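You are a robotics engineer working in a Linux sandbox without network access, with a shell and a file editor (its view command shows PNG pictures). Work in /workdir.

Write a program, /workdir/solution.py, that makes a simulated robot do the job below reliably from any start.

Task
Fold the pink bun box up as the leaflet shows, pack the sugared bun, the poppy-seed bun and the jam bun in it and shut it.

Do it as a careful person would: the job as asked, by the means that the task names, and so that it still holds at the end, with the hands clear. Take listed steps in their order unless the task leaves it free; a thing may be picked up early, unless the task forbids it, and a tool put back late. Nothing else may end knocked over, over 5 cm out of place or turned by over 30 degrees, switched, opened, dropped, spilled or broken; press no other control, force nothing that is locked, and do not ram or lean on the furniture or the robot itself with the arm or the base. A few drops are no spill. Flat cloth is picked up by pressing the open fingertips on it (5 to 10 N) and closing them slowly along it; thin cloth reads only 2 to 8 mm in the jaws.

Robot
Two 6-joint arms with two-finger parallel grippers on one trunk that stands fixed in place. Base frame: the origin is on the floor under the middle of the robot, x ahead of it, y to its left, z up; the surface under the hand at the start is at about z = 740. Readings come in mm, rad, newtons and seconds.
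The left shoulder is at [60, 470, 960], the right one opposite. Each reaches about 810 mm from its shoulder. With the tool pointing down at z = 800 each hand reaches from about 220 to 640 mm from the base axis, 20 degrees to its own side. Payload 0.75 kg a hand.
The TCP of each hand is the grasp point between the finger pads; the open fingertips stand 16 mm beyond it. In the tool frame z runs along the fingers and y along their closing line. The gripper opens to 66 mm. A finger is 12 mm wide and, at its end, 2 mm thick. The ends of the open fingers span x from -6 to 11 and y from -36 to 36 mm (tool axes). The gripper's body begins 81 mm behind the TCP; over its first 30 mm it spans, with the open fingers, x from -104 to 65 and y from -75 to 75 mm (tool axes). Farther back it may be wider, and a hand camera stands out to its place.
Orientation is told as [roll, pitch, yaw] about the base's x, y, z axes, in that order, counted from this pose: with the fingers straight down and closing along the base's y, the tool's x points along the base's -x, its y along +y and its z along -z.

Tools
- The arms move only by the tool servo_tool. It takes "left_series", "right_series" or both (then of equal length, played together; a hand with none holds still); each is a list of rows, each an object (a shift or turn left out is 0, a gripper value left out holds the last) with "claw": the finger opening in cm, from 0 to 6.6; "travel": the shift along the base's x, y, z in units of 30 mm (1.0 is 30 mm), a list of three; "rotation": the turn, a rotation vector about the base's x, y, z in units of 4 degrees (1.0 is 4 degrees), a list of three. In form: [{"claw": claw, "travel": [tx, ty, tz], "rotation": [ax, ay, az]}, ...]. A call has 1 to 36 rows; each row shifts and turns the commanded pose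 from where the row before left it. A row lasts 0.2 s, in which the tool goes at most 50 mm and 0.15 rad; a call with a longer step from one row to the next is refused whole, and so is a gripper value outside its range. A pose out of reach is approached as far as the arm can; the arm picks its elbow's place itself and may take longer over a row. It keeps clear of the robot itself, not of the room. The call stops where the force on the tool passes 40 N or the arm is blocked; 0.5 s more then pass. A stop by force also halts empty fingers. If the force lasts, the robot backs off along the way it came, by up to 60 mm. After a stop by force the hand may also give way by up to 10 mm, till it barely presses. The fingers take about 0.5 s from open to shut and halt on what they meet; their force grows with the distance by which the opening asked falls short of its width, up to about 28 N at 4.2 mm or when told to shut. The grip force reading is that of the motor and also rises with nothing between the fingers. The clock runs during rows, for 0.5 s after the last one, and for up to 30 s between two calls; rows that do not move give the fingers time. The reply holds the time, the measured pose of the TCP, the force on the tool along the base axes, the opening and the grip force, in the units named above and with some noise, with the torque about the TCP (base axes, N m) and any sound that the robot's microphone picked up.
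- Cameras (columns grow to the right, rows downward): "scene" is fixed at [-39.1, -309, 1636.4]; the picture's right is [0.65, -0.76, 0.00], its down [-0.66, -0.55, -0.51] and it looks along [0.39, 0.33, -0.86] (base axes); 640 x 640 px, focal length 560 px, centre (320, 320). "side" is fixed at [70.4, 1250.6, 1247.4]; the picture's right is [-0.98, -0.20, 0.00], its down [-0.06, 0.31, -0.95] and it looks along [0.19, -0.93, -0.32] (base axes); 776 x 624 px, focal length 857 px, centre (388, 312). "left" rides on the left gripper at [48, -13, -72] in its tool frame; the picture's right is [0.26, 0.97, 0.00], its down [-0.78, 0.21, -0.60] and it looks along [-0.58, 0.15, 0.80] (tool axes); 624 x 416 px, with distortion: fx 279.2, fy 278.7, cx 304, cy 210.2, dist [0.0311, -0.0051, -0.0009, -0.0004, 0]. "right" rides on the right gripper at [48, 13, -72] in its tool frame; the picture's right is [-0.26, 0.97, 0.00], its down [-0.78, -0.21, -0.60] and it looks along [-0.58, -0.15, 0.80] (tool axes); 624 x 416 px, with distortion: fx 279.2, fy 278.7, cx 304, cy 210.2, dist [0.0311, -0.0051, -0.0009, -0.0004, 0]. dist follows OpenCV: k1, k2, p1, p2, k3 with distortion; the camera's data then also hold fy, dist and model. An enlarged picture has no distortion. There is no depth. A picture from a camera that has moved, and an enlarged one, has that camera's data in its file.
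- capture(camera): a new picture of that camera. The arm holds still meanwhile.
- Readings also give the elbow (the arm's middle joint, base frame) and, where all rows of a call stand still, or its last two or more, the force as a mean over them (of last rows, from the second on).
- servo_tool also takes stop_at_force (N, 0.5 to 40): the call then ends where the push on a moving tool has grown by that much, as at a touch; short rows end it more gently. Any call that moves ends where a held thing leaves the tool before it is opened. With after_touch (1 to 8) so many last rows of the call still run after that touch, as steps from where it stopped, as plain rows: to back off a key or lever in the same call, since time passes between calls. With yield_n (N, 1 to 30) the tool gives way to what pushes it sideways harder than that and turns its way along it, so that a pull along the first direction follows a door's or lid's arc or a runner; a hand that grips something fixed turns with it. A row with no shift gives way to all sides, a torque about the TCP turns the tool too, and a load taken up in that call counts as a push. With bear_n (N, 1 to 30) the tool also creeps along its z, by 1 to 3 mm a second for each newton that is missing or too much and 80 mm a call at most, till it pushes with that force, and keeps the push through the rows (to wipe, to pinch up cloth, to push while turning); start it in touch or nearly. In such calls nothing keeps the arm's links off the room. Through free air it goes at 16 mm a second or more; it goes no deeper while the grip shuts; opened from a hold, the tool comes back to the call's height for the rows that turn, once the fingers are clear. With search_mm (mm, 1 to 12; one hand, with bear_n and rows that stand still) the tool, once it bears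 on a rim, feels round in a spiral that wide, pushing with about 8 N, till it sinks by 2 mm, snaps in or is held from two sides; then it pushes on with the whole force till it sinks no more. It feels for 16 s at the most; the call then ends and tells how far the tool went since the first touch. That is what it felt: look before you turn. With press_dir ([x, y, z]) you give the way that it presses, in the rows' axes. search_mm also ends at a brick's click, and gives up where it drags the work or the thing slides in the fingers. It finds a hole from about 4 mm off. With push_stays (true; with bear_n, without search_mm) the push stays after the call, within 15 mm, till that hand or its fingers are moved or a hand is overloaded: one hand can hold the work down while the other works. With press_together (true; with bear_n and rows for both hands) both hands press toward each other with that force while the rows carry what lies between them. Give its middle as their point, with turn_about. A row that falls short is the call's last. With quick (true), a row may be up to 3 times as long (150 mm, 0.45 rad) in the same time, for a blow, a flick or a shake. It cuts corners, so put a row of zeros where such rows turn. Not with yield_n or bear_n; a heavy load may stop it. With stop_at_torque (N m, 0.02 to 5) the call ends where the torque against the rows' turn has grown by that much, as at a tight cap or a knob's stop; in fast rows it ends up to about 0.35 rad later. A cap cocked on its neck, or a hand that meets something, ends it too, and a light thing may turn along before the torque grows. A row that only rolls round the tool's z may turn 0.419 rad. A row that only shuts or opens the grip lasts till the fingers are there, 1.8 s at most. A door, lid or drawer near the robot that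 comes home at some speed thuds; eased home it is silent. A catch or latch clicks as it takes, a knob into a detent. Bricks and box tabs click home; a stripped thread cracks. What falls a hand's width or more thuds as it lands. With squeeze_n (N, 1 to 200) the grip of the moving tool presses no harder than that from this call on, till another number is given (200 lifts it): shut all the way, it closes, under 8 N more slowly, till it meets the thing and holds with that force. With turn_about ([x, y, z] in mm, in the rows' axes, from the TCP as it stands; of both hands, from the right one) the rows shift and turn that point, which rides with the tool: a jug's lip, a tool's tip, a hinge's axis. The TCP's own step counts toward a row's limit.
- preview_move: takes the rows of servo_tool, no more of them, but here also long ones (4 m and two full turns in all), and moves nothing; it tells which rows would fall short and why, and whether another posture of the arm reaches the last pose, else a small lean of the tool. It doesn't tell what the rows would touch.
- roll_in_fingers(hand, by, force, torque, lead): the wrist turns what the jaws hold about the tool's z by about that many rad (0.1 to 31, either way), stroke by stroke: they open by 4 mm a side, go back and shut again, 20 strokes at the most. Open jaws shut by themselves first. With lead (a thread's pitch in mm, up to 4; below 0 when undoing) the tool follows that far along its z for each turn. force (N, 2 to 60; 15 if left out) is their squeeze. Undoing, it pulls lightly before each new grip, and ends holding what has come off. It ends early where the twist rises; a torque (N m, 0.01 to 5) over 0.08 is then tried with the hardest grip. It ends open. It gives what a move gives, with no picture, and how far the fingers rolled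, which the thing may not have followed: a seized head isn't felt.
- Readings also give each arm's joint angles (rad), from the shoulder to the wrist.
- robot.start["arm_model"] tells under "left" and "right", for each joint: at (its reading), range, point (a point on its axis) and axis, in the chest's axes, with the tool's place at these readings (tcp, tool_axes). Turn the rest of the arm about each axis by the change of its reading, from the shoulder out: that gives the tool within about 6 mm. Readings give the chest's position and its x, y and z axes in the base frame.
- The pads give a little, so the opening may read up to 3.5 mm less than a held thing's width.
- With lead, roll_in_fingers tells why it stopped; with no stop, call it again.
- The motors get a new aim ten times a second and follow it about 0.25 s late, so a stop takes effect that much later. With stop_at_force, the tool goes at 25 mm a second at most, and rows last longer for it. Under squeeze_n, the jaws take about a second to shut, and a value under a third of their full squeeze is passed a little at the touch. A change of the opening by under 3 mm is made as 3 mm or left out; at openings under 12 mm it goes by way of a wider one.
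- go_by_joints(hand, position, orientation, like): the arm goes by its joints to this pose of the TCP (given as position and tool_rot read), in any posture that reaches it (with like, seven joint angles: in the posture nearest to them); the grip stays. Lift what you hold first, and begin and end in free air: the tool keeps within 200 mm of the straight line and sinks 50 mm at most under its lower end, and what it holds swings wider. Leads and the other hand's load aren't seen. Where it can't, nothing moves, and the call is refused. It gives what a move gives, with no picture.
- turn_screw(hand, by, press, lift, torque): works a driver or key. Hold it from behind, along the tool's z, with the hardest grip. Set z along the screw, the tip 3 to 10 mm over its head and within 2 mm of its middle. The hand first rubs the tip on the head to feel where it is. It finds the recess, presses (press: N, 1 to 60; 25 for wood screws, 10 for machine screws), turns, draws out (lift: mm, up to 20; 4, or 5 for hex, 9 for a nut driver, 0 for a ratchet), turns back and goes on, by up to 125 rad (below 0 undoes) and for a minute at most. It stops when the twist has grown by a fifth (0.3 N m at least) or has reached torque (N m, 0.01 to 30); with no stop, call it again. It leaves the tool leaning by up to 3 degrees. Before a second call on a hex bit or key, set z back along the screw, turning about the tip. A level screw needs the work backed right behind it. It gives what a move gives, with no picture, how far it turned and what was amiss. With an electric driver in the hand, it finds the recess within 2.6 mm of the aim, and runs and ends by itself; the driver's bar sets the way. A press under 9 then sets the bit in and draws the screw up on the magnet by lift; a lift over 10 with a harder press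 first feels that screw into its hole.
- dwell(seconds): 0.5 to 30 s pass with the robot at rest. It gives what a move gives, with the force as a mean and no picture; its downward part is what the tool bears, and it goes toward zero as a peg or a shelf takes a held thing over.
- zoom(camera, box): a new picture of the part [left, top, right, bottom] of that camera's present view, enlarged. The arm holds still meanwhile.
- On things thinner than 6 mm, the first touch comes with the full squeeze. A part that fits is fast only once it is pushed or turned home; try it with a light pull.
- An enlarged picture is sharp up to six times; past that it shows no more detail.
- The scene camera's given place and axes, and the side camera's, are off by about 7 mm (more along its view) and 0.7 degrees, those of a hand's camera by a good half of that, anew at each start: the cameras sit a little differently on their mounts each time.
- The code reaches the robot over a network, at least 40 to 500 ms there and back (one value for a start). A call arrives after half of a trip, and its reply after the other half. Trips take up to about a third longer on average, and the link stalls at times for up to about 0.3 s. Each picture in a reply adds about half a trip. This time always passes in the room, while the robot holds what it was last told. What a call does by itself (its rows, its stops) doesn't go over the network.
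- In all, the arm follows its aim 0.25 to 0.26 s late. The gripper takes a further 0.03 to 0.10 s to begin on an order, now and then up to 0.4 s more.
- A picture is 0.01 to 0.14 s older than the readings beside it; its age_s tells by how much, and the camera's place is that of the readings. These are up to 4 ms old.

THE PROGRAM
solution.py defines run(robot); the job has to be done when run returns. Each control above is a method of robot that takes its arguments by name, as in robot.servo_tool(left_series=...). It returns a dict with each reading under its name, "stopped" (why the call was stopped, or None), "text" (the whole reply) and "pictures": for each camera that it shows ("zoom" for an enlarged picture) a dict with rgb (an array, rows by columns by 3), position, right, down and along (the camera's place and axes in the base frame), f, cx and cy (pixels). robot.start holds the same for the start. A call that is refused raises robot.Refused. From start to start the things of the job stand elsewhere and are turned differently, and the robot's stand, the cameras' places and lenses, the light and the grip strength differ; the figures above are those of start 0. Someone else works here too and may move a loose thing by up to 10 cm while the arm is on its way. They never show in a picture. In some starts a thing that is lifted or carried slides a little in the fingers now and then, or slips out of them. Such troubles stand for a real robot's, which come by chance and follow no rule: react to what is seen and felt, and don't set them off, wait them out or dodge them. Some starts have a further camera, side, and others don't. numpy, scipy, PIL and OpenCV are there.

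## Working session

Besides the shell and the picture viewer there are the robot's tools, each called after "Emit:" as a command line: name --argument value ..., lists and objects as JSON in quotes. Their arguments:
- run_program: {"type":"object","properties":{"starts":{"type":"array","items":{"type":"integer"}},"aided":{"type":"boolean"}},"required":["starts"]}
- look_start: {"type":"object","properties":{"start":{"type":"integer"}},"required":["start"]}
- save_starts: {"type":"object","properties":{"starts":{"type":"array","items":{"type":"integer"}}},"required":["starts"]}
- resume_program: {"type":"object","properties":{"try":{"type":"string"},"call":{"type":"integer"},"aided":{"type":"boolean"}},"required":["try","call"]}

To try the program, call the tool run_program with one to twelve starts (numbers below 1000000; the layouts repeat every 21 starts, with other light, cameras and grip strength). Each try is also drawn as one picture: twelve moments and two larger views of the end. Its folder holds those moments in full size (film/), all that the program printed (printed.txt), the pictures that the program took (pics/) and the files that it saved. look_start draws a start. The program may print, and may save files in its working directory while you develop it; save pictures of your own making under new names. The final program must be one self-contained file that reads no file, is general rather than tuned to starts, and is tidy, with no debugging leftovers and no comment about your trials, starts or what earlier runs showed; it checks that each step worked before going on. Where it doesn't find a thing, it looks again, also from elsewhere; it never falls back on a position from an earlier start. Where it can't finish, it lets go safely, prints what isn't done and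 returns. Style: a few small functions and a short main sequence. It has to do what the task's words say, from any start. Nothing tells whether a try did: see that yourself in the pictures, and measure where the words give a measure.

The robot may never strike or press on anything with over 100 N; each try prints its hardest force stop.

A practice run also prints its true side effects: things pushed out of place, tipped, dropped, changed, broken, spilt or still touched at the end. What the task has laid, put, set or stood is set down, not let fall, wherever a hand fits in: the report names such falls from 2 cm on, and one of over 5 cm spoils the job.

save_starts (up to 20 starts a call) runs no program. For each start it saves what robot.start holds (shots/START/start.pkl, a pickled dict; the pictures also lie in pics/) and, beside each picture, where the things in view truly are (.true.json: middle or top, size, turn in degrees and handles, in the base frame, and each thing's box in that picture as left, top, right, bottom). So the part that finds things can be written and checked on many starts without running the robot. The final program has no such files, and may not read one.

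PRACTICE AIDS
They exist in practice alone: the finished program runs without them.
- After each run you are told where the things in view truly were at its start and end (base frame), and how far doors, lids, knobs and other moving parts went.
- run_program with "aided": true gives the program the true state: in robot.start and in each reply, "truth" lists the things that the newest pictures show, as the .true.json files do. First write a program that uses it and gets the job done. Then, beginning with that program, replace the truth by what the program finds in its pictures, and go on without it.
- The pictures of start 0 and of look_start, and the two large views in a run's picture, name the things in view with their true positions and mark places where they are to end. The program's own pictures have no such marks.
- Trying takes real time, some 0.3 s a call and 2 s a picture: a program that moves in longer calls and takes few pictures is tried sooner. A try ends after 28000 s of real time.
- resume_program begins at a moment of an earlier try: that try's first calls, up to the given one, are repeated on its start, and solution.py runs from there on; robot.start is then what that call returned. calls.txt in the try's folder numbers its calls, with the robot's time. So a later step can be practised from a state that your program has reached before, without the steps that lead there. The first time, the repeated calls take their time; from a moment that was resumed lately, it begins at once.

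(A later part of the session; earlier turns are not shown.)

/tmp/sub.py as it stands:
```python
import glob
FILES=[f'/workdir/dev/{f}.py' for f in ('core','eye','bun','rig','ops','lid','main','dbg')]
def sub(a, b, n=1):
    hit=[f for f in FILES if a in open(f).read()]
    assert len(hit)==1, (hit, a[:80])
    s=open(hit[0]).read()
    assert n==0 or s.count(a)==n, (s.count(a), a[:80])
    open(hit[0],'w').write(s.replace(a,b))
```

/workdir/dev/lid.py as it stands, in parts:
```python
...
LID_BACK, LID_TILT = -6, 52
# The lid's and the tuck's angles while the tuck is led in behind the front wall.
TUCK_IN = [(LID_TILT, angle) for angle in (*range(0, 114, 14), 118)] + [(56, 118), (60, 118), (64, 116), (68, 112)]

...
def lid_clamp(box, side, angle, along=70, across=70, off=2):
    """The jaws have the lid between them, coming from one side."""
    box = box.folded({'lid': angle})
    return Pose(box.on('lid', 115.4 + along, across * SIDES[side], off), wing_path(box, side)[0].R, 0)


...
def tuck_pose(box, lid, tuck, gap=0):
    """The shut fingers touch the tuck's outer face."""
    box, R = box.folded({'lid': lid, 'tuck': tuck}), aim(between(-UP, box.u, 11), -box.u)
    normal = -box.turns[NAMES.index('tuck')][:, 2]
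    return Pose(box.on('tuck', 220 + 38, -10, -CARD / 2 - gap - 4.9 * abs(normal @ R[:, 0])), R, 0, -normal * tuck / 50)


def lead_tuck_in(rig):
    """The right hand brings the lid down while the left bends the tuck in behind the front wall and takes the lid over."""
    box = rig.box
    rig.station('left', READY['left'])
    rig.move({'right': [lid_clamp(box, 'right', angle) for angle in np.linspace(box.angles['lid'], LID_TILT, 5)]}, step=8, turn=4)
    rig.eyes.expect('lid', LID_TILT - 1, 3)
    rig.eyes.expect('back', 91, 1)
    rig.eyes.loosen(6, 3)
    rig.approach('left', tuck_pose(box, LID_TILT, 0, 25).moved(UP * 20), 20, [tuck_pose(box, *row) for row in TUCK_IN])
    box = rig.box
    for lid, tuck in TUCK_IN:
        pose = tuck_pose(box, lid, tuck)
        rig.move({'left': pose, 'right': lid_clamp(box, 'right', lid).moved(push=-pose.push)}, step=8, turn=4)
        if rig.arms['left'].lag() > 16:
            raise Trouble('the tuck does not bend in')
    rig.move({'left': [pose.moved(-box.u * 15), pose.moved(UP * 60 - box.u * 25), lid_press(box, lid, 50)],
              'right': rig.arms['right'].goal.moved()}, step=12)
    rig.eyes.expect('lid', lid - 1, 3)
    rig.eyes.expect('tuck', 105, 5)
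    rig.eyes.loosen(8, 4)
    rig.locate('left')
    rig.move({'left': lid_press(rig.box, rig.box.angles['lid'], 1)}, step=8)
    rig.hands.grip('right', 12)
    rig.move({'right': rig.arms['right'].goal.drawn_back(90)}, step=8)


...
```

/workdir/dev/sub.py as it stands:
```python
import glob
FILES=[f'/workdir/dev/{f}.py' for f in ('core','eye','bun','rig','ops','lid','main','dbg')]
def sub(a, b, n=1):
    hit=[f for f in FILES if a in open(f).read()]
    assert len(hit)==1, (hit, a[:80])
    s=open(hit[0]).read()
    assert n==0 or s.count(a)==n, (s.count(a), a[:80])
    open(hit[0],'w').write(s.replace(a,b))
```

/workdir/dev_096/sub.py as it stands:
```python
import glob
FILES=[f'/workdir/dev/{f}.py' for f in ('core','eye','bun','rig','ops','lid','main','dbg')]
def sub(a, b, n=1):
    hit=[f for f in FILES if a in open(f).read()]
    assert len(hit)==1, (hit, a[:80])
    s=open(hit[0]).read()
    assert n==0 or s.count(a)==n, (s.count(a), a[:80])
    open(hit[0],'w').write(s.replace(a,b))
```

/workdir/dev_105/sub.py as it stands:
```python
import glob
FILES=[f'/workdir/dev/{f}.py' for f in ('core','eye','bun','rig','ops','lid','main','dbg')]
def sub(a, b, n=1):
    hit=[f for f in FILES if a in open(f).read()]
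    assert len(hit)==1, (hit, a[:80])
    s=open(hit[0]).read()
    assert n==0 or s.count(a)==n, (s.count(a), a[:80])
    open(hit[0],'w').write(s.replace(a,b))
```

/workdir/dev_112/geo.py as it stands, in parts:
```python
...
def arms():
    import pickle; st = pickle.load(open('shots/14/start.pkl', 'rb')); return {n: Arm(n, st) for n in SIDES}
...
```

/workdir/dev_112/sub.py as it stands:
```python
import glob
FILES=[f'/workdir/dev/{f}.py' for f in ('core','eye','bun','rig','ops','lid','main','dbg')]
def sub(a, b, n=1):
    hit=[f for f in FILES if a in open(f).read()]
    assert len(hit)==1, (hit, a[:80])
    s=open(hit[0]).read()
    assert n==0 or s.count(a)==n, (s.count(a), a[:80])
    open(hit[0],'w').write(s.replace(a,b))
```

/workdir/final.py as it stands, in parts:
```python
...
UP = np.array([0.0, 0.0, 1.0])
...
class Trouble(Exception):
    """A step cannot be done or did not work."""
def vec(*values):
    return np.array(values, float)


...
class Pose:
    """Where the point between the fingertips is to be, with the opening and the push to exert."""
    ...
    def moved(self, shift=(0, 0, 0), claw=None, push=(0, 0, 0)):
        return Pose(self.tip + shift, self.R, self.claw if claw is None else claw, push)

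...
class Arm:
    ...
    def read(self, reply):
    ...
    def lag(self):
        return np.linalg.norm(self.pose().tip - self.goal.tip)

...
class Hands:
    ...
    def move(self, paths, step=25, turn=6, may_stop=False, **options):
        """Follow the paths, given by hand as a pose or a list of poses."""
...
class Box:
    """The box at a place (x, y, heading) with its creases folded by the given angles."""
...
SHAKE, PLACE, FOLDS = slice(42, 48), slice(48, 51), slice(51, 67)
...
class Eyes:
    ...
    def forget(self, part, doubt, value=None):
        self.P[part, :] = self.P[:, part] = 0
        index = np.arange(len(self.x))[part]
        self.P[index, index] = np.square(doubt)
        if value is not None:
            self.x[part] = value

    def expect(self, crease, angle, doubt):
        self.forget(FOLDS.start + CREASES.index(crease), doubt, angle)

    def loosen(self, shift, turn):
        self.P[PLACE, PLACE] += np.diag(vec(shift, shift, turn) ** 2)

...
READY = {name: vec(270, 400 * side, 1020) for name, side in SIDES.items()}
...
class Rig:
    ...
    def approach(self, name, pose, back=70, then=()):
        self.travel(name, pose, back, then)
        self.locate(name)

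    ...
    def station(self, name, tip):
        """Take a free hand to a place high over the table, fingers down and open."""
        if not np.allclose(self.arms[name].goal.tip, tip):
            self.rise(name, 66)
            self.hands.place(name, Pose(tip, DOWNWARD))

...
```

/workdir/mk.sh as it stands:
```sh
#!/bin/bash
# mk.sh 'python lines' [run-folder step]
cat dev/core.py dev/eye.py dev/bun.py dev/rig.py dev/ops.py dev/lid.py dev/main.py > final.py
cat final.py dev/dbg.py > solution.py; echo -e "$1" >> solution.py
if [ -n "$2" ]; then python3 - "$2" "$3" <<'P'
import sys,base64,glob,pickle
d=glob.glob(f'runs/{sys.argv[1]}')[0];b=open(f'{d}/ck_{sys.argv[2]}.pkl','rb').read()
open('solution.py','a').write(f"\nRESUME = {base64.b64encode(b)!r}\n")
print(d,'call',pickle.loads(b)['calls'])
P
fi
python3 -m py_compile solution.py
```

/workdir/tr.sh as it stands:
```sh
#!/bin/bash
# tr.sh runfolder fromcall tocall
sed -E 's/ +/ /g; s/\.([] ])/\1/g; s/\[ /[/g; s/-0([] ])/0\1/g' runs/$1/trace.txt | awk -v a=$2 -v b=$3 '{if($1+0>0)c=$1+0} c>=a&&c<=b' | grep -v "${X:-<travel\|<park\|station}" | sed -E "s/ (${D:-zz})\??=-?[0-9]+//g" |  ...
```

```bash
cd /workdir; cat > /tmp/e.py <<'E'
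exec(open('/workdir/dev/sub.py').read())
sub('''TUCK_IN = [(LID_TILT, angle) for angle in (*range(0, 114, 14), 118)] + [(56, 118), (60, 118), (64, 116), (68, 112)]''',
'''TUCK_IN = [(LID_TILT, angle) for angle in (*range(0, 114, 14), 123)] + [(56, 124), (60, 123), (64, 120), (68, 115)]''')
sub("220 + 38, -10, ","220 + 38, -20, ")
sub('''def lead_tuck_in(rig):
    """The right hand brings the lid down while the left bends the tuck in behind the front wall and takes the lid over."""
    box = rig.box
    rig.station('left', READY['left'])
    rig.move({'right': [lid_clamp(box, 'right', angle) for angle in np.linspace(box.angles['lid'], LID_TILT, 5)]}, step=8, turn=4)
    rig.eyes.expect('lid', LID_TILT - 1, 3)
    rig.eyes.expect('back', 91, 1)
    rig.eyes.loosen(6, 3)
    rig.approach('left', tuck_pose(box, LID_TILT, 0, 25).moved(UP * 20), 20, [tuck_pose(box, *row) for row in TUCK_IN])
    box = rig.box
    for lid, tuck in TUCK_IN:
        pose = tuck_pose(box, lid, tuck)
        rig.move({'left': pose, 'right': lid_clamp(box, 'right', lid).moved(push=-pose.push)}, step=8, turn=4)
        if rig.arms['left'].lag() > 16:
            raise Trouble('the tuck does not bend in')
''','''def tilt_lid(rig):
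    """The right hand brings the lid halfway down, and turns the box against the way that the push on the tuck will turn it."""
    box, place = rig.box, rig.packing_place + (0, 0, 4)
    way = np.linspace([*box.place, box.angles['lid']], [*place, LID_TILT], 5)
    rig.station('left', READY['left'])
    rig.move({'right': [lid_clamp(Box(where, box.angles), 'right', lid) for *where, lid in way]}, step=8, turn=4)
    rig.eyes.expect('lid', LID_TILT - 1, 3)
    rig.eyes.expect('back', 91, 1)
    rig.eyes.forget(PLACE, vec(6, 6, 4), place)


def lead_tuck_in(rig):
    """The right hand brings the lid down while the left bends the tuck in behind the front wall and takes the lid over."""
    held = rig.box
    rig.approach('left', tuck_pose(held, LID_TILT, 0, 25).moved(UP * 20), 20, [tuck_pose(held, *row) for row in TUCK_IN])
    box = rig.box
    for lid, tuck in TUCK_IN:
        pose = tuck_pose(box, lid, tuck)
        clamp = Pose(lid_clamp(box, 'right', lid).tip, lid_clamp(held, 'right', lid).R, 0, -pose.push)
        rig.move({'left': pose, 'right': clamp}, step=8, turn=4)
        if max(arm.lag() for arm in rig.arms.values()) > 11:
            raise Trouble('the tuck does not go in')
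''')
sub('''        lead_tuck_in(rig)
''','''        tilt_lid(rig)
        lead_tuck_in(rig)
''')
E
python3 /tmp/e.py; ./mk.sh 'MAX_TROUBLES = 6' 115_start257 13
```

```text
runs/115_start257 call 795
```

Emit:
resume_program --try "115_start257" --call 795 --aided true

```text
start 257: the program ran to its end; ended at 1812 s after 85 calls; force stops 0; side effects: none; picture: runs/116_start257/film.png
truly, at the start (base frame, mm): pink bun box middle [301.0, 163.0, 741.0], turned -117.0 degrees; sugared bun middle [413.0, -176.0, 762.0], turned 8.0 degrees; pink bun box inside top [305.0, 161.0, 742.0], turned -117.0 degrees; poppy-seed bun middle [426.0, -260.0, 762.0], turned 78.0 degrees; jam bun middle [438.0, -344.0, 762.0], turned 148.0 degrees; pink bun box back wall middle [377.0, 125.0, 741.0], turned to -0.0 degrees (shut 90.0, open 0.0); pink bun box right back ear middle [318.0, 12.0, 741.0], turned to 0.0 degrees (shut 90.0, open 0.0); pink bun box lid middle [451.0, 87.0, 741.0], turned to -0.0 degrees (shut 90.0, open 0.0); bun platter middle [426.0, -260.0, 745.0], turned -172.0 degrees; pink bun box right outer wall middle [239.0, 41.0, 741.0], turned to -0.0 degrees (shut 90.0, open 0.0); pink bun box right lid wing middle [397.0, -21.0, 741.0], turned to 0.0 degrees (shut 90.0, open 0.0); pink bun box right wall top middle [224.0, 11.0, 741.0], turned to 0.0 degrees (shut 90.0, open 0.0); pink bun box front wall middle [226.0, 201.0, 741.0], turned to 0.0 degrees (shut 90.0, open 0.0); pink bun box left back ear middle [433.0, 239.0, 741.0], turned to 0.0 degrees (shut 90.0, open 0.0); pink bun box right inner wall middle [209.0, -18.0, 741.0], turned to 0.0 degrees (shut 90.0, open 0.0); pink bun box right front ear middle [170.0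, 87.0, 741.0], turned to -0.0 degrees (shut 90.0, open 0.0)
truly, at the end (base frame, mm): pink bun box middle [355.0, 56.0, 741.0], turned -92.0 degrees; sugared bun middle [375.0, 118.0, 754.0], turned -14.0 degrees; pink bun box inside top [359.0, 56.0, 742.0], turned -92.0 degrees; poppy-seed bun middle [363.0, -4.0, 754.0], turned 87.0 degrees; jam bun middle [351.0, 58.0, 754.0], turned 142.0 degrees; checked towel middle [319.0, 572.0, 760.0], its own corners [[289.0, 641.0, 741.0], [413.0, 591.0, 741.0], [435.0, 497.0, 741.0], [216.0, 552.0, 742.0]], 22% lying open
truly, parts that move: pink bun box back wall turns from 90 (shut) to 0 (open) degrees: -0 at the start, -0.2 to 91.2 on the way, 91 at the end; pink bun box right back ear turns from 90 (shut) to 0 (open) degrees: 0 at the start, 0 to 170 on the way, 89.5 at the end; pink bun box lid turns from 90 (shut) to 0 (open) degrees: -0 at the start, -5.7 to 91.3 on the way, 91.2 at the end; pink bun box right outer wall turns from 90 (shut) to 0 (open) degrees: -0 at the start, -0.1 to 90.4 on the way, 89.6 at the end; pink bun box right lid wing turns from 90 (shut) to 0 (open) degrees: 0 at the start, 0 to 172 on the way, 102.8 at the end; pink bun box right wall top turns from 90 (shut) to 0 (open) degrees: 0 at the start, -0.2 to 93.3 on the way, 91.4 at the end; pink bun box front wall turns from 90 (shut) to 0 (open) degrees: 0 at the start, 0 to 150.3 on the way, 89.4 at the end; pink bun box left back ear turns from 90 (shut) to 0 (open) degrees: 0 at the start, 0 to 166.8 on the way, 89.5 at the end
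```

```bash
cd /workdir; X=zzz D='lbe|lfe|lo|lt|li|rbe|rfe|ro|rt|ri' W=230 ./tr.sh 116_start257 834 885; cat runs/116_start257/log.txt | cut -c1-200
```

```text
 834 rise<station<tilt_lid l tip[38 161 255] off[2 -1 3] F[3 -1 0] w65.3 | [340 57 743] -1 t2 front=90 back=89 lid=-5 lw=96 rw=172
 836 tilt_lid<shut_lid r tip[5 -69 107] off[2 -1 2] F[0 1 0] w4.6 | [350 57 741] 0 t0 front=90 back=91 lid=48 lw=96 rw=172
 837 rise<travel<travel l tip[-45 346 282] off[2 0 2] F[1 0 0] w65.3 | [350 57 741] 0 t0 front=90 back=91 lid=48 lw=96 rw=172
 839 settle<travel<travel l tip[-45 -21 194] off[-1 -1 2] F[-2 4 -1] w0.0 | [350 57 741] 0 t0 front=90 back=91 lid=48 lw=96 rw=172
 840 settle<travel<travel l tip[-44 -21 194] off[0 -1 2] F[-1 0 0] w0.0 | [350 57 741] 0 t0 front=90 back=91 lid=48 lw=96 rw=172
 841 settle<travel<travel l tip[-43 -20 192] off[0 0 0] F[-2 3 0] w0.0 | [350 57 741] 0 t0 front=90 back=91 lid=48 lw=96 rw=172
 842 look<locate<approach<lead_tuck_in left True 51 / 52 s2 err[1 0 0] lw-6
 843 lead_tuck_in<shut_lid l tip[-56 -21 152] off[2 -1 -1] F[0 1 -1] w0.0 r tip[-5 -70 104] off[-1 0 0] F[1 1 0] w4.6 | [352 57 741] 0 t0 front=90 back=91 lid=51 tuck=4 lw=96 rw=172
 844 lead_tuck_in<shut_lid l tip[-60 -21 145] off[4 -1 0] F[-1 2 2] w0.0 r tip[-4 -70 104] off[0 0 0] F[0 1 0] w4.6 | [353 57 741] 0 t0 front=90 back=91 lid=52 tuck=12 lw=96 rw=172
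 845 lead_tuck_in<shut_lid l tip[-63 -21 136] off[4 -1 0] F[2 1 1] w0.0 r tip[-4 -70 104] off[0 0 0] F[-2 0 0] w4.6 | [353 57 742] 0 t1 front=90 back=91 lid=52 tuck=25 lw=96 rw=172
 846 lead_tuck_in<shut_lid l tip[-64 -22 125] off[4 -2 0] F[2 -3 2] w0.0 r tip[-4 -70 103] off[0 0 -1] F[1 0 -1] w4.6 | [354 57 741] 0 t0 front=90 back=91 lid=53 tuck=38 lw=96 rw=172
 847 lead_tuck_in<shut_lid l tip[-64 -21 117] off[3 -1 1] F[1 -2 4] w0.0 r tip[-5 -70 103] off[-1 0 -1] F[-2 -2 0] w4.6 | [353 57 742] 0 t1 front=90 back=91 lid=53 tuck=49 lw=96 rw=172
 848 lead_tuck_in<shut_lid l tip[-61 -22 112] off[2 -2 3] F[-1 4 2] w0.0 r tip[-4 -70 103] off[0 0 -1] F[0 0 0] w4.6 | [353 56 741] 0 t0 front=90 back=91 lid=53 tuck=61 lw=96 rw=172
 849 lead_tuck_in<shut_lid l tip[-55 -21 103] off[4 -1 1] F[-1 0 1] w0.0 r tip[-4 -71 103] off[0 -1 -1] F[1 0 0] w4.6 | [353 56 741] 0 t0 front=90 back=91 lid=53 tuck=81 lw=96 rw=172
 850 lead_tuck_in<shut_lid l tip[-51 -21 97] off[2 -1 2] F[-3 3 1] w0.0 r tip[-3 -70 104] off[1 0 0] F[3 2 1] w4.6 | [354 56 741] 0 t0 front=90 back=91 lid=52 tuck=93 lw=96 rw=172
 851 lead_tuck_in<shut_lid l tip[-45 -22 91] off[1 -2 0] F[-2 -1 1] w0.0 r tip[-3 -71 104] off[1 -1 0] F[3 2 -1] w4.6 | [354 56 741] 0 t0 front=90 back=91 lid=52 tuck=106 lw=96 rw=172
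 852 lead_tuck_in<shut_lid l tip[-38 -19 90] off[1 1 1] F[-5 4 0] w0.0 r tip[-3 -71 104] off[1 -1 0] F[0 0 1] w4.6 | [355 56 741] -1 t0 front=90 back=91 lid=52 tuck=116 lw=96 rw=172
 853 lead_tuck_in<shut_lid l tip[-38 -20 82] off[1 0 0] F[-3 2 -1] w0.0 r tip[-4 -71 102] off[3 -1 3] F[1 -1 1] w4.6 | [359 55 742] -1 t1 front=90 back=91 lid=54 tuck=116 lw=96 rw=172
 854 lead_tuck_in<shut_lid l tip[-38 -19 76] off[3 1 0] F[0 -2 0] w0.0 r tip[-6 -71 97] off[3 -1 1] F[3 -1 0] w4.6 | [359 55 742] -2 t1 front=90 back=91 lid=58 tuck=115 lw=96 rw=172
 855 lead_tuck_in<shut_lid l tip[-40 -17 70] off[4 3 1] F[-3 5 0] w0.0 r tip[-9 -71 94] off[2 -1 3] F[2 0 0] w4.6 | [359 56 742] -1 t2 front=90 back=91 lid=62 tuck=115 lw=96 rw=172
 856 lead_tuck_in<shut_lid l tip[-43 -17 64] off[4 3 1] F[-3 3 1] w0.0 r tip[-10 -71 90] off[3 -1 3] F[2 0 0] w4.6 | [360 56 743] -2 t2 front=90 back=91 lid=66 tuck=109 lw=96 rw=172
 857 lead_tuck_in<shut_lid l tip[-9 -1 143] off[1 -1 0] F[0 0 0] w0.0 r tip[-11 -71 88] off[2 -1 2] F[0 0 0] w4.6 | [358 56 742] -1 t1 front=89 back=91 lid=66 tuck=105 lw=96 rw=172
 858 look<locate<lead_tuck_in<shut_lid left True 68 / 77 s0 err[0 -1 1] lw-6
 859 lead_tuck_in<shut_lid l tip[-25 -2 99] off[4 -2 2] F[0 2 1] w0.0 | [357 55 741] -2 t0 front=89 back=91 lid=67 tuck=104 lw=96 rw=172
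 860 grip<lead_tuck_in<shut_lid r tip[-17 -70 88] off[2 -1 1] F[0 0 -1] w11.9 | [357 55 741] -2 t0 front=89 back=91 lid=67 tuck=104 lw=96 rw=169
 861 lead_tuck_in<shut_lid r tip[-26 -157 94] off[0 1 2] F[1 1 0] w11.6 | [357 54 741] -2 t0 front=89 back=91 lid=67 tuck=104 lw=96 rw=103
 862 press_lid<shut_lid l tip[-29 -1 90] off[2 -1 0] F[-1 2 0] w0.0 | [356 56 741] -2 t0 front=89 back=91 lid=73 tuck=102 lw=96 rw=103
 863 press_lid<shut_lid l tip[-31 0 81] off[2 0 0] F[-1 0 0] w0.0 | [356 56 741] -2 t0 front=89 back=91 lid=79 tuck=99 lw=96 rw=103
 864 press_lid<shut_lid l tip[-34 2 70] off[0 2 -2] F[-1 0 1] w0.0 | [355 56 741] -2 t0 front=89 back=91 lid=86 tuck=93 lw=96 rw=103
 865 press_lid<shut_lid l tip[-34 1 62] off[1 1 -3] F[1 0 0] w0.0 | [355 56 741] -2 t0 front=89 back=91 lid=91 tuck=89 lw=96 rw=103
 866 press_lid<shut_lid l tip[-35 1 61] off[0 1 -1] F[-3 5 2] w0.0 | [355 56 741] -2 t0 front=89 back=91 lid=91 tuck=89 lw=96 rw=103
 867 press_lid<shut_lid l tip[-35 1 61] off[0 1 -2] F[-3 5 6] w0.0 | [355 56 741] -2 t0 front=89 back=91 lid=91 tuck=88 lw=96 rw=103
 869 press_lid<shut_lid l tip[-35 -1 152] off[1 -1 0] F[0 -2 -1] w66.0 | [355 56 741] -2 t0 front=89 back=91 lid=91 tuck=88 lw?=96 rw=103
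 SEARCH<check 872 1s [357 56 -2] err[2 0 0] tuck+4 lt+4 rw-11
 872 look<check<press_lid<shut_lid left True 89 / 89 s0 err[2 0 1] tuck+4 lt+4 rw-11
 872 look<check<press_lid<shut_lid scene True 180 / 180 s0 err[2 0 1] tuck+4 lt+4 rw-11
 873 rise<station<park l tip[-35 -1 151] off[0 0 -1] F[-1 2 -2] w66.0 | [355 56 741] -2 t0 front=89 back=91 lid=91 tuck=88 lw?=96 rw=103
 875 rise<station<park l tip[-95 341 280] off[1 -1 0] F[-1 0 -1] w66.0 | [355 56 741] -2 t0 front=89 back=91 lid=91 tuck=88 lw?=96 rw=103
 877 rise<station<park r tip[-22 -159 94] off[1 0 1] F[1 1 -2] w66.0 | [355 56 741] -2 t0 front=89 back=91 lid=91 tuck=88 lw?=96 rw=103
 879 rise<station<park r tip[-76 -459 282] off[-1 -1 2] F[-2 -1 -1] w66.0 | [355 56 741] -2 t0 front?=89 back?=91 lid?=91 tuck?=88 lw?=96 rw?=103
OK 14 c=880 t=1812 [355 56 741] -2 t0 front?=89 back?=91 lid?=91 tuck?=88 lw?=96 rw?=103 | err[2 0 1] 
   826 look<look<roll_wing<fold_wings left False 19 / 65 s2 err[1. 1. 0.] lt+4
OK 14 c=880 t=1812 [355.  56. 741.] -2 t0 front?=89 back?=91 lid?=91 tuck?=88 lw?=96 lbe?=90 lfe?=90 lo?=90 lt?=86 li?=93 rw?=103 rbe?=90 rfe?=90 ro?=90 rt?=91 ri?=88 | err[ 2. -0.  1.] 
```

```bash
cd /workdir; ./mk.sh 'MAX_TROUBLES = 6' 115_start257 13; cat >> solution.py <<'E'
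_lead = lead_tuck_in; GOOD = list(TUCK_IN)
def lead_tuck_in(rig):
    TUCK_IN[:] = [(l, min(t, (108, 95, 999)[min(len(rig.troubles), 2)])) for l, t in GOOD]
    _lead(rig)
E
```

```text
runs/115_start257 call 795
```

Emit:
resume_program --try "115_start257" --call 795 --aided true

```text
start 257: the program ran to its end; ended at 2132 s after 244 calls; force stops 0; side effects: none; picture: runs/117_start257/film.png
truly, at the start (base frame, mm): pink bun box middle [301.0, 163.0, 741.0], turned -117.0 degrees; sugared bun middle [413.0, -176.0, 762.0], turned 8.0 degrees; pink bun box inside top [305.0, 161.0, 742.0], turned -117.0 degrees; poppy-seed bun middle [426.0, -260.0, 762.0], turned 78.0 degrees; jam bun middle [438.0, -344.0, 762.0], turned 148.0 degrees; pink bun box back wall middle [377.0, 125.0, 741.0], turned to -0.0 degrees (shut 90.0, open 0.0); pink bun box right back ear middle [318.0, 12.0, 741.0], turned to 0.0 degrees (shut 90.0, open 0.0); pink bun box lid middle [451.0, 87.0, 741.0], turned to -0.0 degrees (shut 90.0, open 0.0); bun platter middle [426.0, -260.0, 745.0], turned -172.0 degrees; pink bun box right outer wall middle [239.0, 41.0, 741.0], turned to -0.0 degrees (shut 90.0, open 0.0); pink bun box right lid wing middle [397.0, -21.0, 741.0], turned to 0.0 degrees (shut 90.0, open 0.0); pink bun box right wall top middle [224.0, 11.0, 741.0], turned to 0.0 degrees (shut 90.0, open 0.0); pink bun box front wall middle [226.0, 201.0, 741.0], turned to 0.0 degrees (shut 90.0, open 0.0); pink bun box left back ear middle [433.0, 239.0, 741.0], turned to 0.0 degrees (shut 90.0, open 0.0); pink bun box right inner wall middle [209.0, -18.0, 741.0], turned to 0.0 degrees (shut 90.0, open 0.0); pink bun box right front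 ear middle [170.0, 87.0, 741.0], turned to -0.0 degrees (shut 90.0, open 0.0)
truly, at the end (base frame, mm): pink bun box middle [366.0, 104.0, 741.0], turned -105.0 degrees; poppy-seed bun middle [361.0, 46.0, 754.0], turned 74.0 degrees; jam bun middle [361.0, 109.0, 754.0], turned 129.0 degrees; checked towel middle [319.0, 572.0, 760.0], its own corners [[289.0, 641.0, 741.0], [413.0, 591.0, 741.0], [435.0, 497.0, 741.0], [216.0, 552.0, 742.0]], 22% lying open
truly, parts that move: pink bun box back wall turns from 90 (shut) to 0 (open) degrees: -0 at the start, -0 to 91.3 on the way, 90.8 at the end; pink bun box right back ear turns from 90 (shut) to 0 (open) degrees: 0 at the start, 0 to 89.8 on the way, 89.5 at the end; pink bun box lid turns from 90 (shut) to 0 (open) degrees: -0 at the start, -5.1 to 91.5 on the way, 91.5 at the end; pink bun box right outer wall turns from 90 (shut) to 0 (open) degrees: -0 at the start, -0 to 90.3 on the way, 89.6 at the end; pink bun box right lid wing turns from 90 (shut) to 0 (open) degrees: 0 at the start, 0 to 172 on the way, 103.2 at the end; pink bun box right wall top turns from 90 (shut) to 0 (open) degrees: 0 at the start, 0 to 92.3 on the way, 90.8 at the end; pink bun box front wall turns from 90 (shut) to 0 (open) degrees: 0 at the start, 0 to 91.3 on the way, 89.4 at the end; pink bun box left back ear turns from 90 (shut) to 0 (open) degrees: 0 at the start, 0 to 0 on the way, 0 at the end
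```

```bash
cd /workdir; cat runs/117_start257/log.txt | cut -c1-200;  X='<travel\|<park\|station\|settle' D='lbe|lfe|lo|lt|li|rbe|rfe|ro|rt|ri' W=200 ./tr.sh 117_start257 852 925
```

```text
   827 look<look<roll_wing<fold_wings left False 28 / 51 s3 err[ 3. -1.  0.] lt+4
  TROUBLE 862 lead_tuck_in<lead_tuck_in<shut_lid the tuck does not go in | [354.  61. 745.] -1 t5 front=89 back=91 lid=58 tuck=104 lw=96 lbe?=90 lfe?=90 lo=90 lt=86 li?=93 rw=172 rbe=90 rfe?=90 ro=90 
   SEARCH<review 893 3s [331.  -5.  -7.] err[ 2. -0. -0.] 
   948 look<check<press_lid<shut_lid left False 41 / 87 s44 err[-4. -1.  1.] tuck+44 lw-4 lt+5 rw-11
  TROUBLE 948 check<press_lid<shut_lid the lid does not stay folded | [341.  85. 741.] 0 t0 front=91 back=91 lid=55 tuck=48 lw=96 lbe?=90 lfe?=90 lo=90 lt=86 li?=94 rw=103 rbe=90 rfe?=90 ro=90 rt=91 r
   SEARCH<review 973 3s [343.  84.   0.] err[ 2. -1.  0.] 
   999 look<locate<approach<lead_tuck_in left False 20 / 58 s15 err[  0. -26.   3.] lt+5
   1016 look<locate<lead_tuck_in<lead_tuck_in left False 3 / 77 s18 err[-22. -20.  16.] lt+5
OK 14 c=1039 t=2132 [366. 104. 741.] -15 t0 front?=89 back?=91 lid?=92 tuck?=88 lw?=96 lbe?=90 lfe?=90 lo?=90 lt?=85 li?=94 rw?=103 rbe?=90 rfe?=90 ro?=90 rt?=91 ri?=89 | err[ 1. -1.  0.] 
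 852 lead_tuck_in<lead_tuck_in<shut_lid l tip[-65 -20 128] off[4 0 3] F[0 0 2] w0.0 r tip[-4 -71 103] off[0 -1 -1] F[1 1 0] w4.6 | [343 60 742] 2 t1 front=90 back=91 lid=52 tuck=36 lw=96 rw=172
 853 lead_tuck_in<lead_tuck_in<shut_lid l tip[-65 -21 119] off[2 -1 4] F[0 -2 3] w0.0 r tip[-4 -71 102] off[-1 -1 -1] F[1 1 0] w4.6 | [343 60 742] 2 t1 front=90 back=91 lid=52 tuck=47 lw=96 rw=172
 854 lead_tuck_in<lead_tuck_in<shut_lid l tip[-61 -21 113] off[2 -1 4] F[1 -3 4] w0.0 r tip[-3 -72 102] off[0 -2 -2] F[3 -1 0] w4.6 | [344 59 741] 2 t0 front=90 back=91 lid=52 tuck=60 lw=96 rw=172
 855 lead_tuck_in<lead_tuck_in<shut_lid l tip[-57 -21 105] off[2 -1 3] F[-1 -2 2] w0.0 r tip[-4 -72 102] off[0 -2 -2] F[3 1 0] w4.6 | [343 59 741] 2 t0 front=90 back=91 lid=52 tuck=78 lw=96 rw=172
 856 lead_tuck_in<lead_tuck_in<shut_lid l tip[-52 -20 98] off[1 0 3] F[-2 -1 1] w0.0 r tip[-3 -72 103] off[0 -2 -1] F[4 1 0] w4.3 | [344 59 741] 1 t0 front=90 back=91 lid=51 tuck=94 lw=96 rw=172
 857 lead_tuck_in<lead_tuck_in<shut_lid l tip[-49 -22 95] off[-2 -2 2] F[-1 -4 1] w0.0 r tip[-4 -72 103] off[0 -2 -1] F[3 1 -1] w4.3 | [344 59 741] 1 t0 front=90 back=91 lid=51 tuck=102 lw=96 rw=172
 858 lead_tuck_in<lead_tuck_in<shut_lid l tip[-46 -20 94] off[1 0 2] F[-3 -1 1] w0.0 r tip[-3 -72 103] off[0 -2 -1] F[3 -1 0] w4.3 | [344 59 741] 0 t0 front=90 back=91 lid=51 tuck=105 lw=96 rw=172
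 859 lead_tuck_in<lead_tuck_in<shut_lid l tip[-47 -17 87] off[3 3 1] F[-4 3 1] w0.0 r tip[-4 -72 102] off[3 -2 2] F[2 -1 -1] w4.3 | [349 59 742] -1 t1 front=90 back=91 lid=54 tuck=104 lw=96 rw=172
 860 lead_tuck_in<lead_tuck_in<shut_lid l tip[-47 -19 81] off[4 1 2] F[-2 1 0] w0.0 r tip[-6 -71 99] off[3 -1 4] F[2 2 0] w4.3 | [352 60 744] -1 t3 front=90 back=91 lid=57 tuck=105 lw=96 rw=172
 861 lead_tuck_in<lead_tuck_in<shut_lid l tip[-50 -20 73] off[2 0 2] F[-3 3 -1] w0.0 r tip[-6 -71 99] off[5 -1 8] F[3 -2 4] w4.6 | [353 60 744] -1 t4 front=89 back=91 lid=58 tuck=104 lw=96 rw=172
 862 lead_tuck_in<lead_tuck_in<shut_lid l tip[-52 -20 64] off[1 0 0] F[-2 1 -1] w0.0 r tip[-7 -70 100] off[6 0 13] F[0 -4 7] w5.3 | [354 61 745] -1 t5 front=89 back=91 lid=58 tuck=104 lw=96 rw=172
 TROUBLE 862 lead_tuck_in<lead_tuck_in<shut_lid the tuck does not go in | [354 61 745] -1 t5 front=89 back=91 lid=58 tuck=104 lw=96 rw=172
 SEARCH<review 893 3s [331 -5 -7] err[2 0 0] 
 893 look<review left True 79 / 79 s0 err[3 -1 0] 
 893 look<review right True 112 / 115 s0 err[3 -1 0] 
 893 look<review scene True 166 / 172 s1 err[3 -1 0] 
 899 look<look<roll_wing<take_right_wing right True 123 / 136 s1 err[2 -1 0] lw-5 lt+4
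 905 roll_wing<take_right_wing<shut_lid r tip[9 -71 118] off[1 -1 1] F[2 -1 -2] w8.6 | [332 8 741] -8 t0 front=90 back=91 lid=34 tuck=60 lw=96 rw=156
 906 grip<clamp<take_right_wing<shut_lid r tip[8 -70 118] off[0 -1 1] F[-1 -1 1] w3.0 | [331 8 741] -8 t0 front=90 back=91 lid=36 tuck=60 lw=96 rw=172
 907 take_right_wing<shut_lid r tip[8 -70 118] off[-1 0 0] F[0 1 0] w2.6 | [331 8 741] -8 t0 front=90 back=91 lid=36 tuck=60 lw=96 rw=172
 910 tilt_lid<shut_lid r tip[10 -6 104] off[0 -1 0] F[-1 -3 0] w2.6 | [340 71 741] 2 t0 front=90 back=91 lid=52 tuck=60 lw=96 rw=172
 918 look<locate<approach<lead_tuck_in left True 64 / 64 s0 err[2 -2 0] lw-5 lt+4
 919 lead_tuck_in<lead_tuck_in<shut_lid l tip[-59 -20 153] off[0 0 1] F[1 -1 -1] w0.0 r tip[-4 -70 104] off[1 0 1] F[1 0 -1] w2.6 | [340 85 741] 2 t0 front=90 back=91 lid=51 tuck=60 lw=96 rw=172
 920 lead_tuck_in<lead_tuck_in<shut_lid l tip[-64 -19 143] off[1 1 -1] F[-1 2 -1] w0.0 r tip[-4 -70 104] off[1 0 1] F[0 -1 0] w2.6 | [340 85 741] 2 t0 front=90 back=91 lid=51 tuck=60 lw=96 rw=172
 921 lead_tuck_in<lead_tuck_in<shut_lid l tip[-67 -18 134] off[1 2 0] F[0 -2 0] w0.0 r tip[-4 -70 104] off[1 0 1] F[2 0 0] w2.6 | [340 85 741] 2 t0 front=90 back=91 lid=51 tuck=60 lw=96 rw=172
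 922 lead_tuck_in<lead_tuck_in<shut_lid l tip[-68 -19 123] off[1 1 0] F[-1 0 1] w0.0 r tip[-4 -69 104] off[1 1 1] F[0 -1 -1] w2.6 | [341 85 741] 2 t0 front=90 back=91 lid=51 tuck=60 lw=96 rw=172
 923 lead_tuck_in<lead_tuck_in<shut_lid l tip[-68 -19 114] off[0 1 -1] F[0 0 -1] w0.0 r tip[-5 -69 104] off[-1 1 1] F[-2 -2 -1] w2.6 | [339 86 741] 2 t0 front=90 back=91 lid=51 tuck=60 lw=96 rw=172
 924 lead_tuck_in<lead_tuck_in<shut_lid l tip[-65 -19 107] off[-1 1 0] F[-1 0 0] w0.0 r tip[-6 -69 103] off[-1 1 0] F[1 -2 0] w2.6 | [339 86 741] 2 t0 front=90 back=91 lid=52 tuck=71 lw=96 rw=172
 925 lead_tuck_in<lead_tuck_in<shut_lid l tip[-58 -20 100] off[2 0 0] F[0 -1 2] w0.0 r tip[-6 -69 105] off[-1 1 1] F[3 1 0] w2.6 | [340 86 741] 2 t1 front=90 back=91 lid=51 tuck=88 lw=96 rw=172
```

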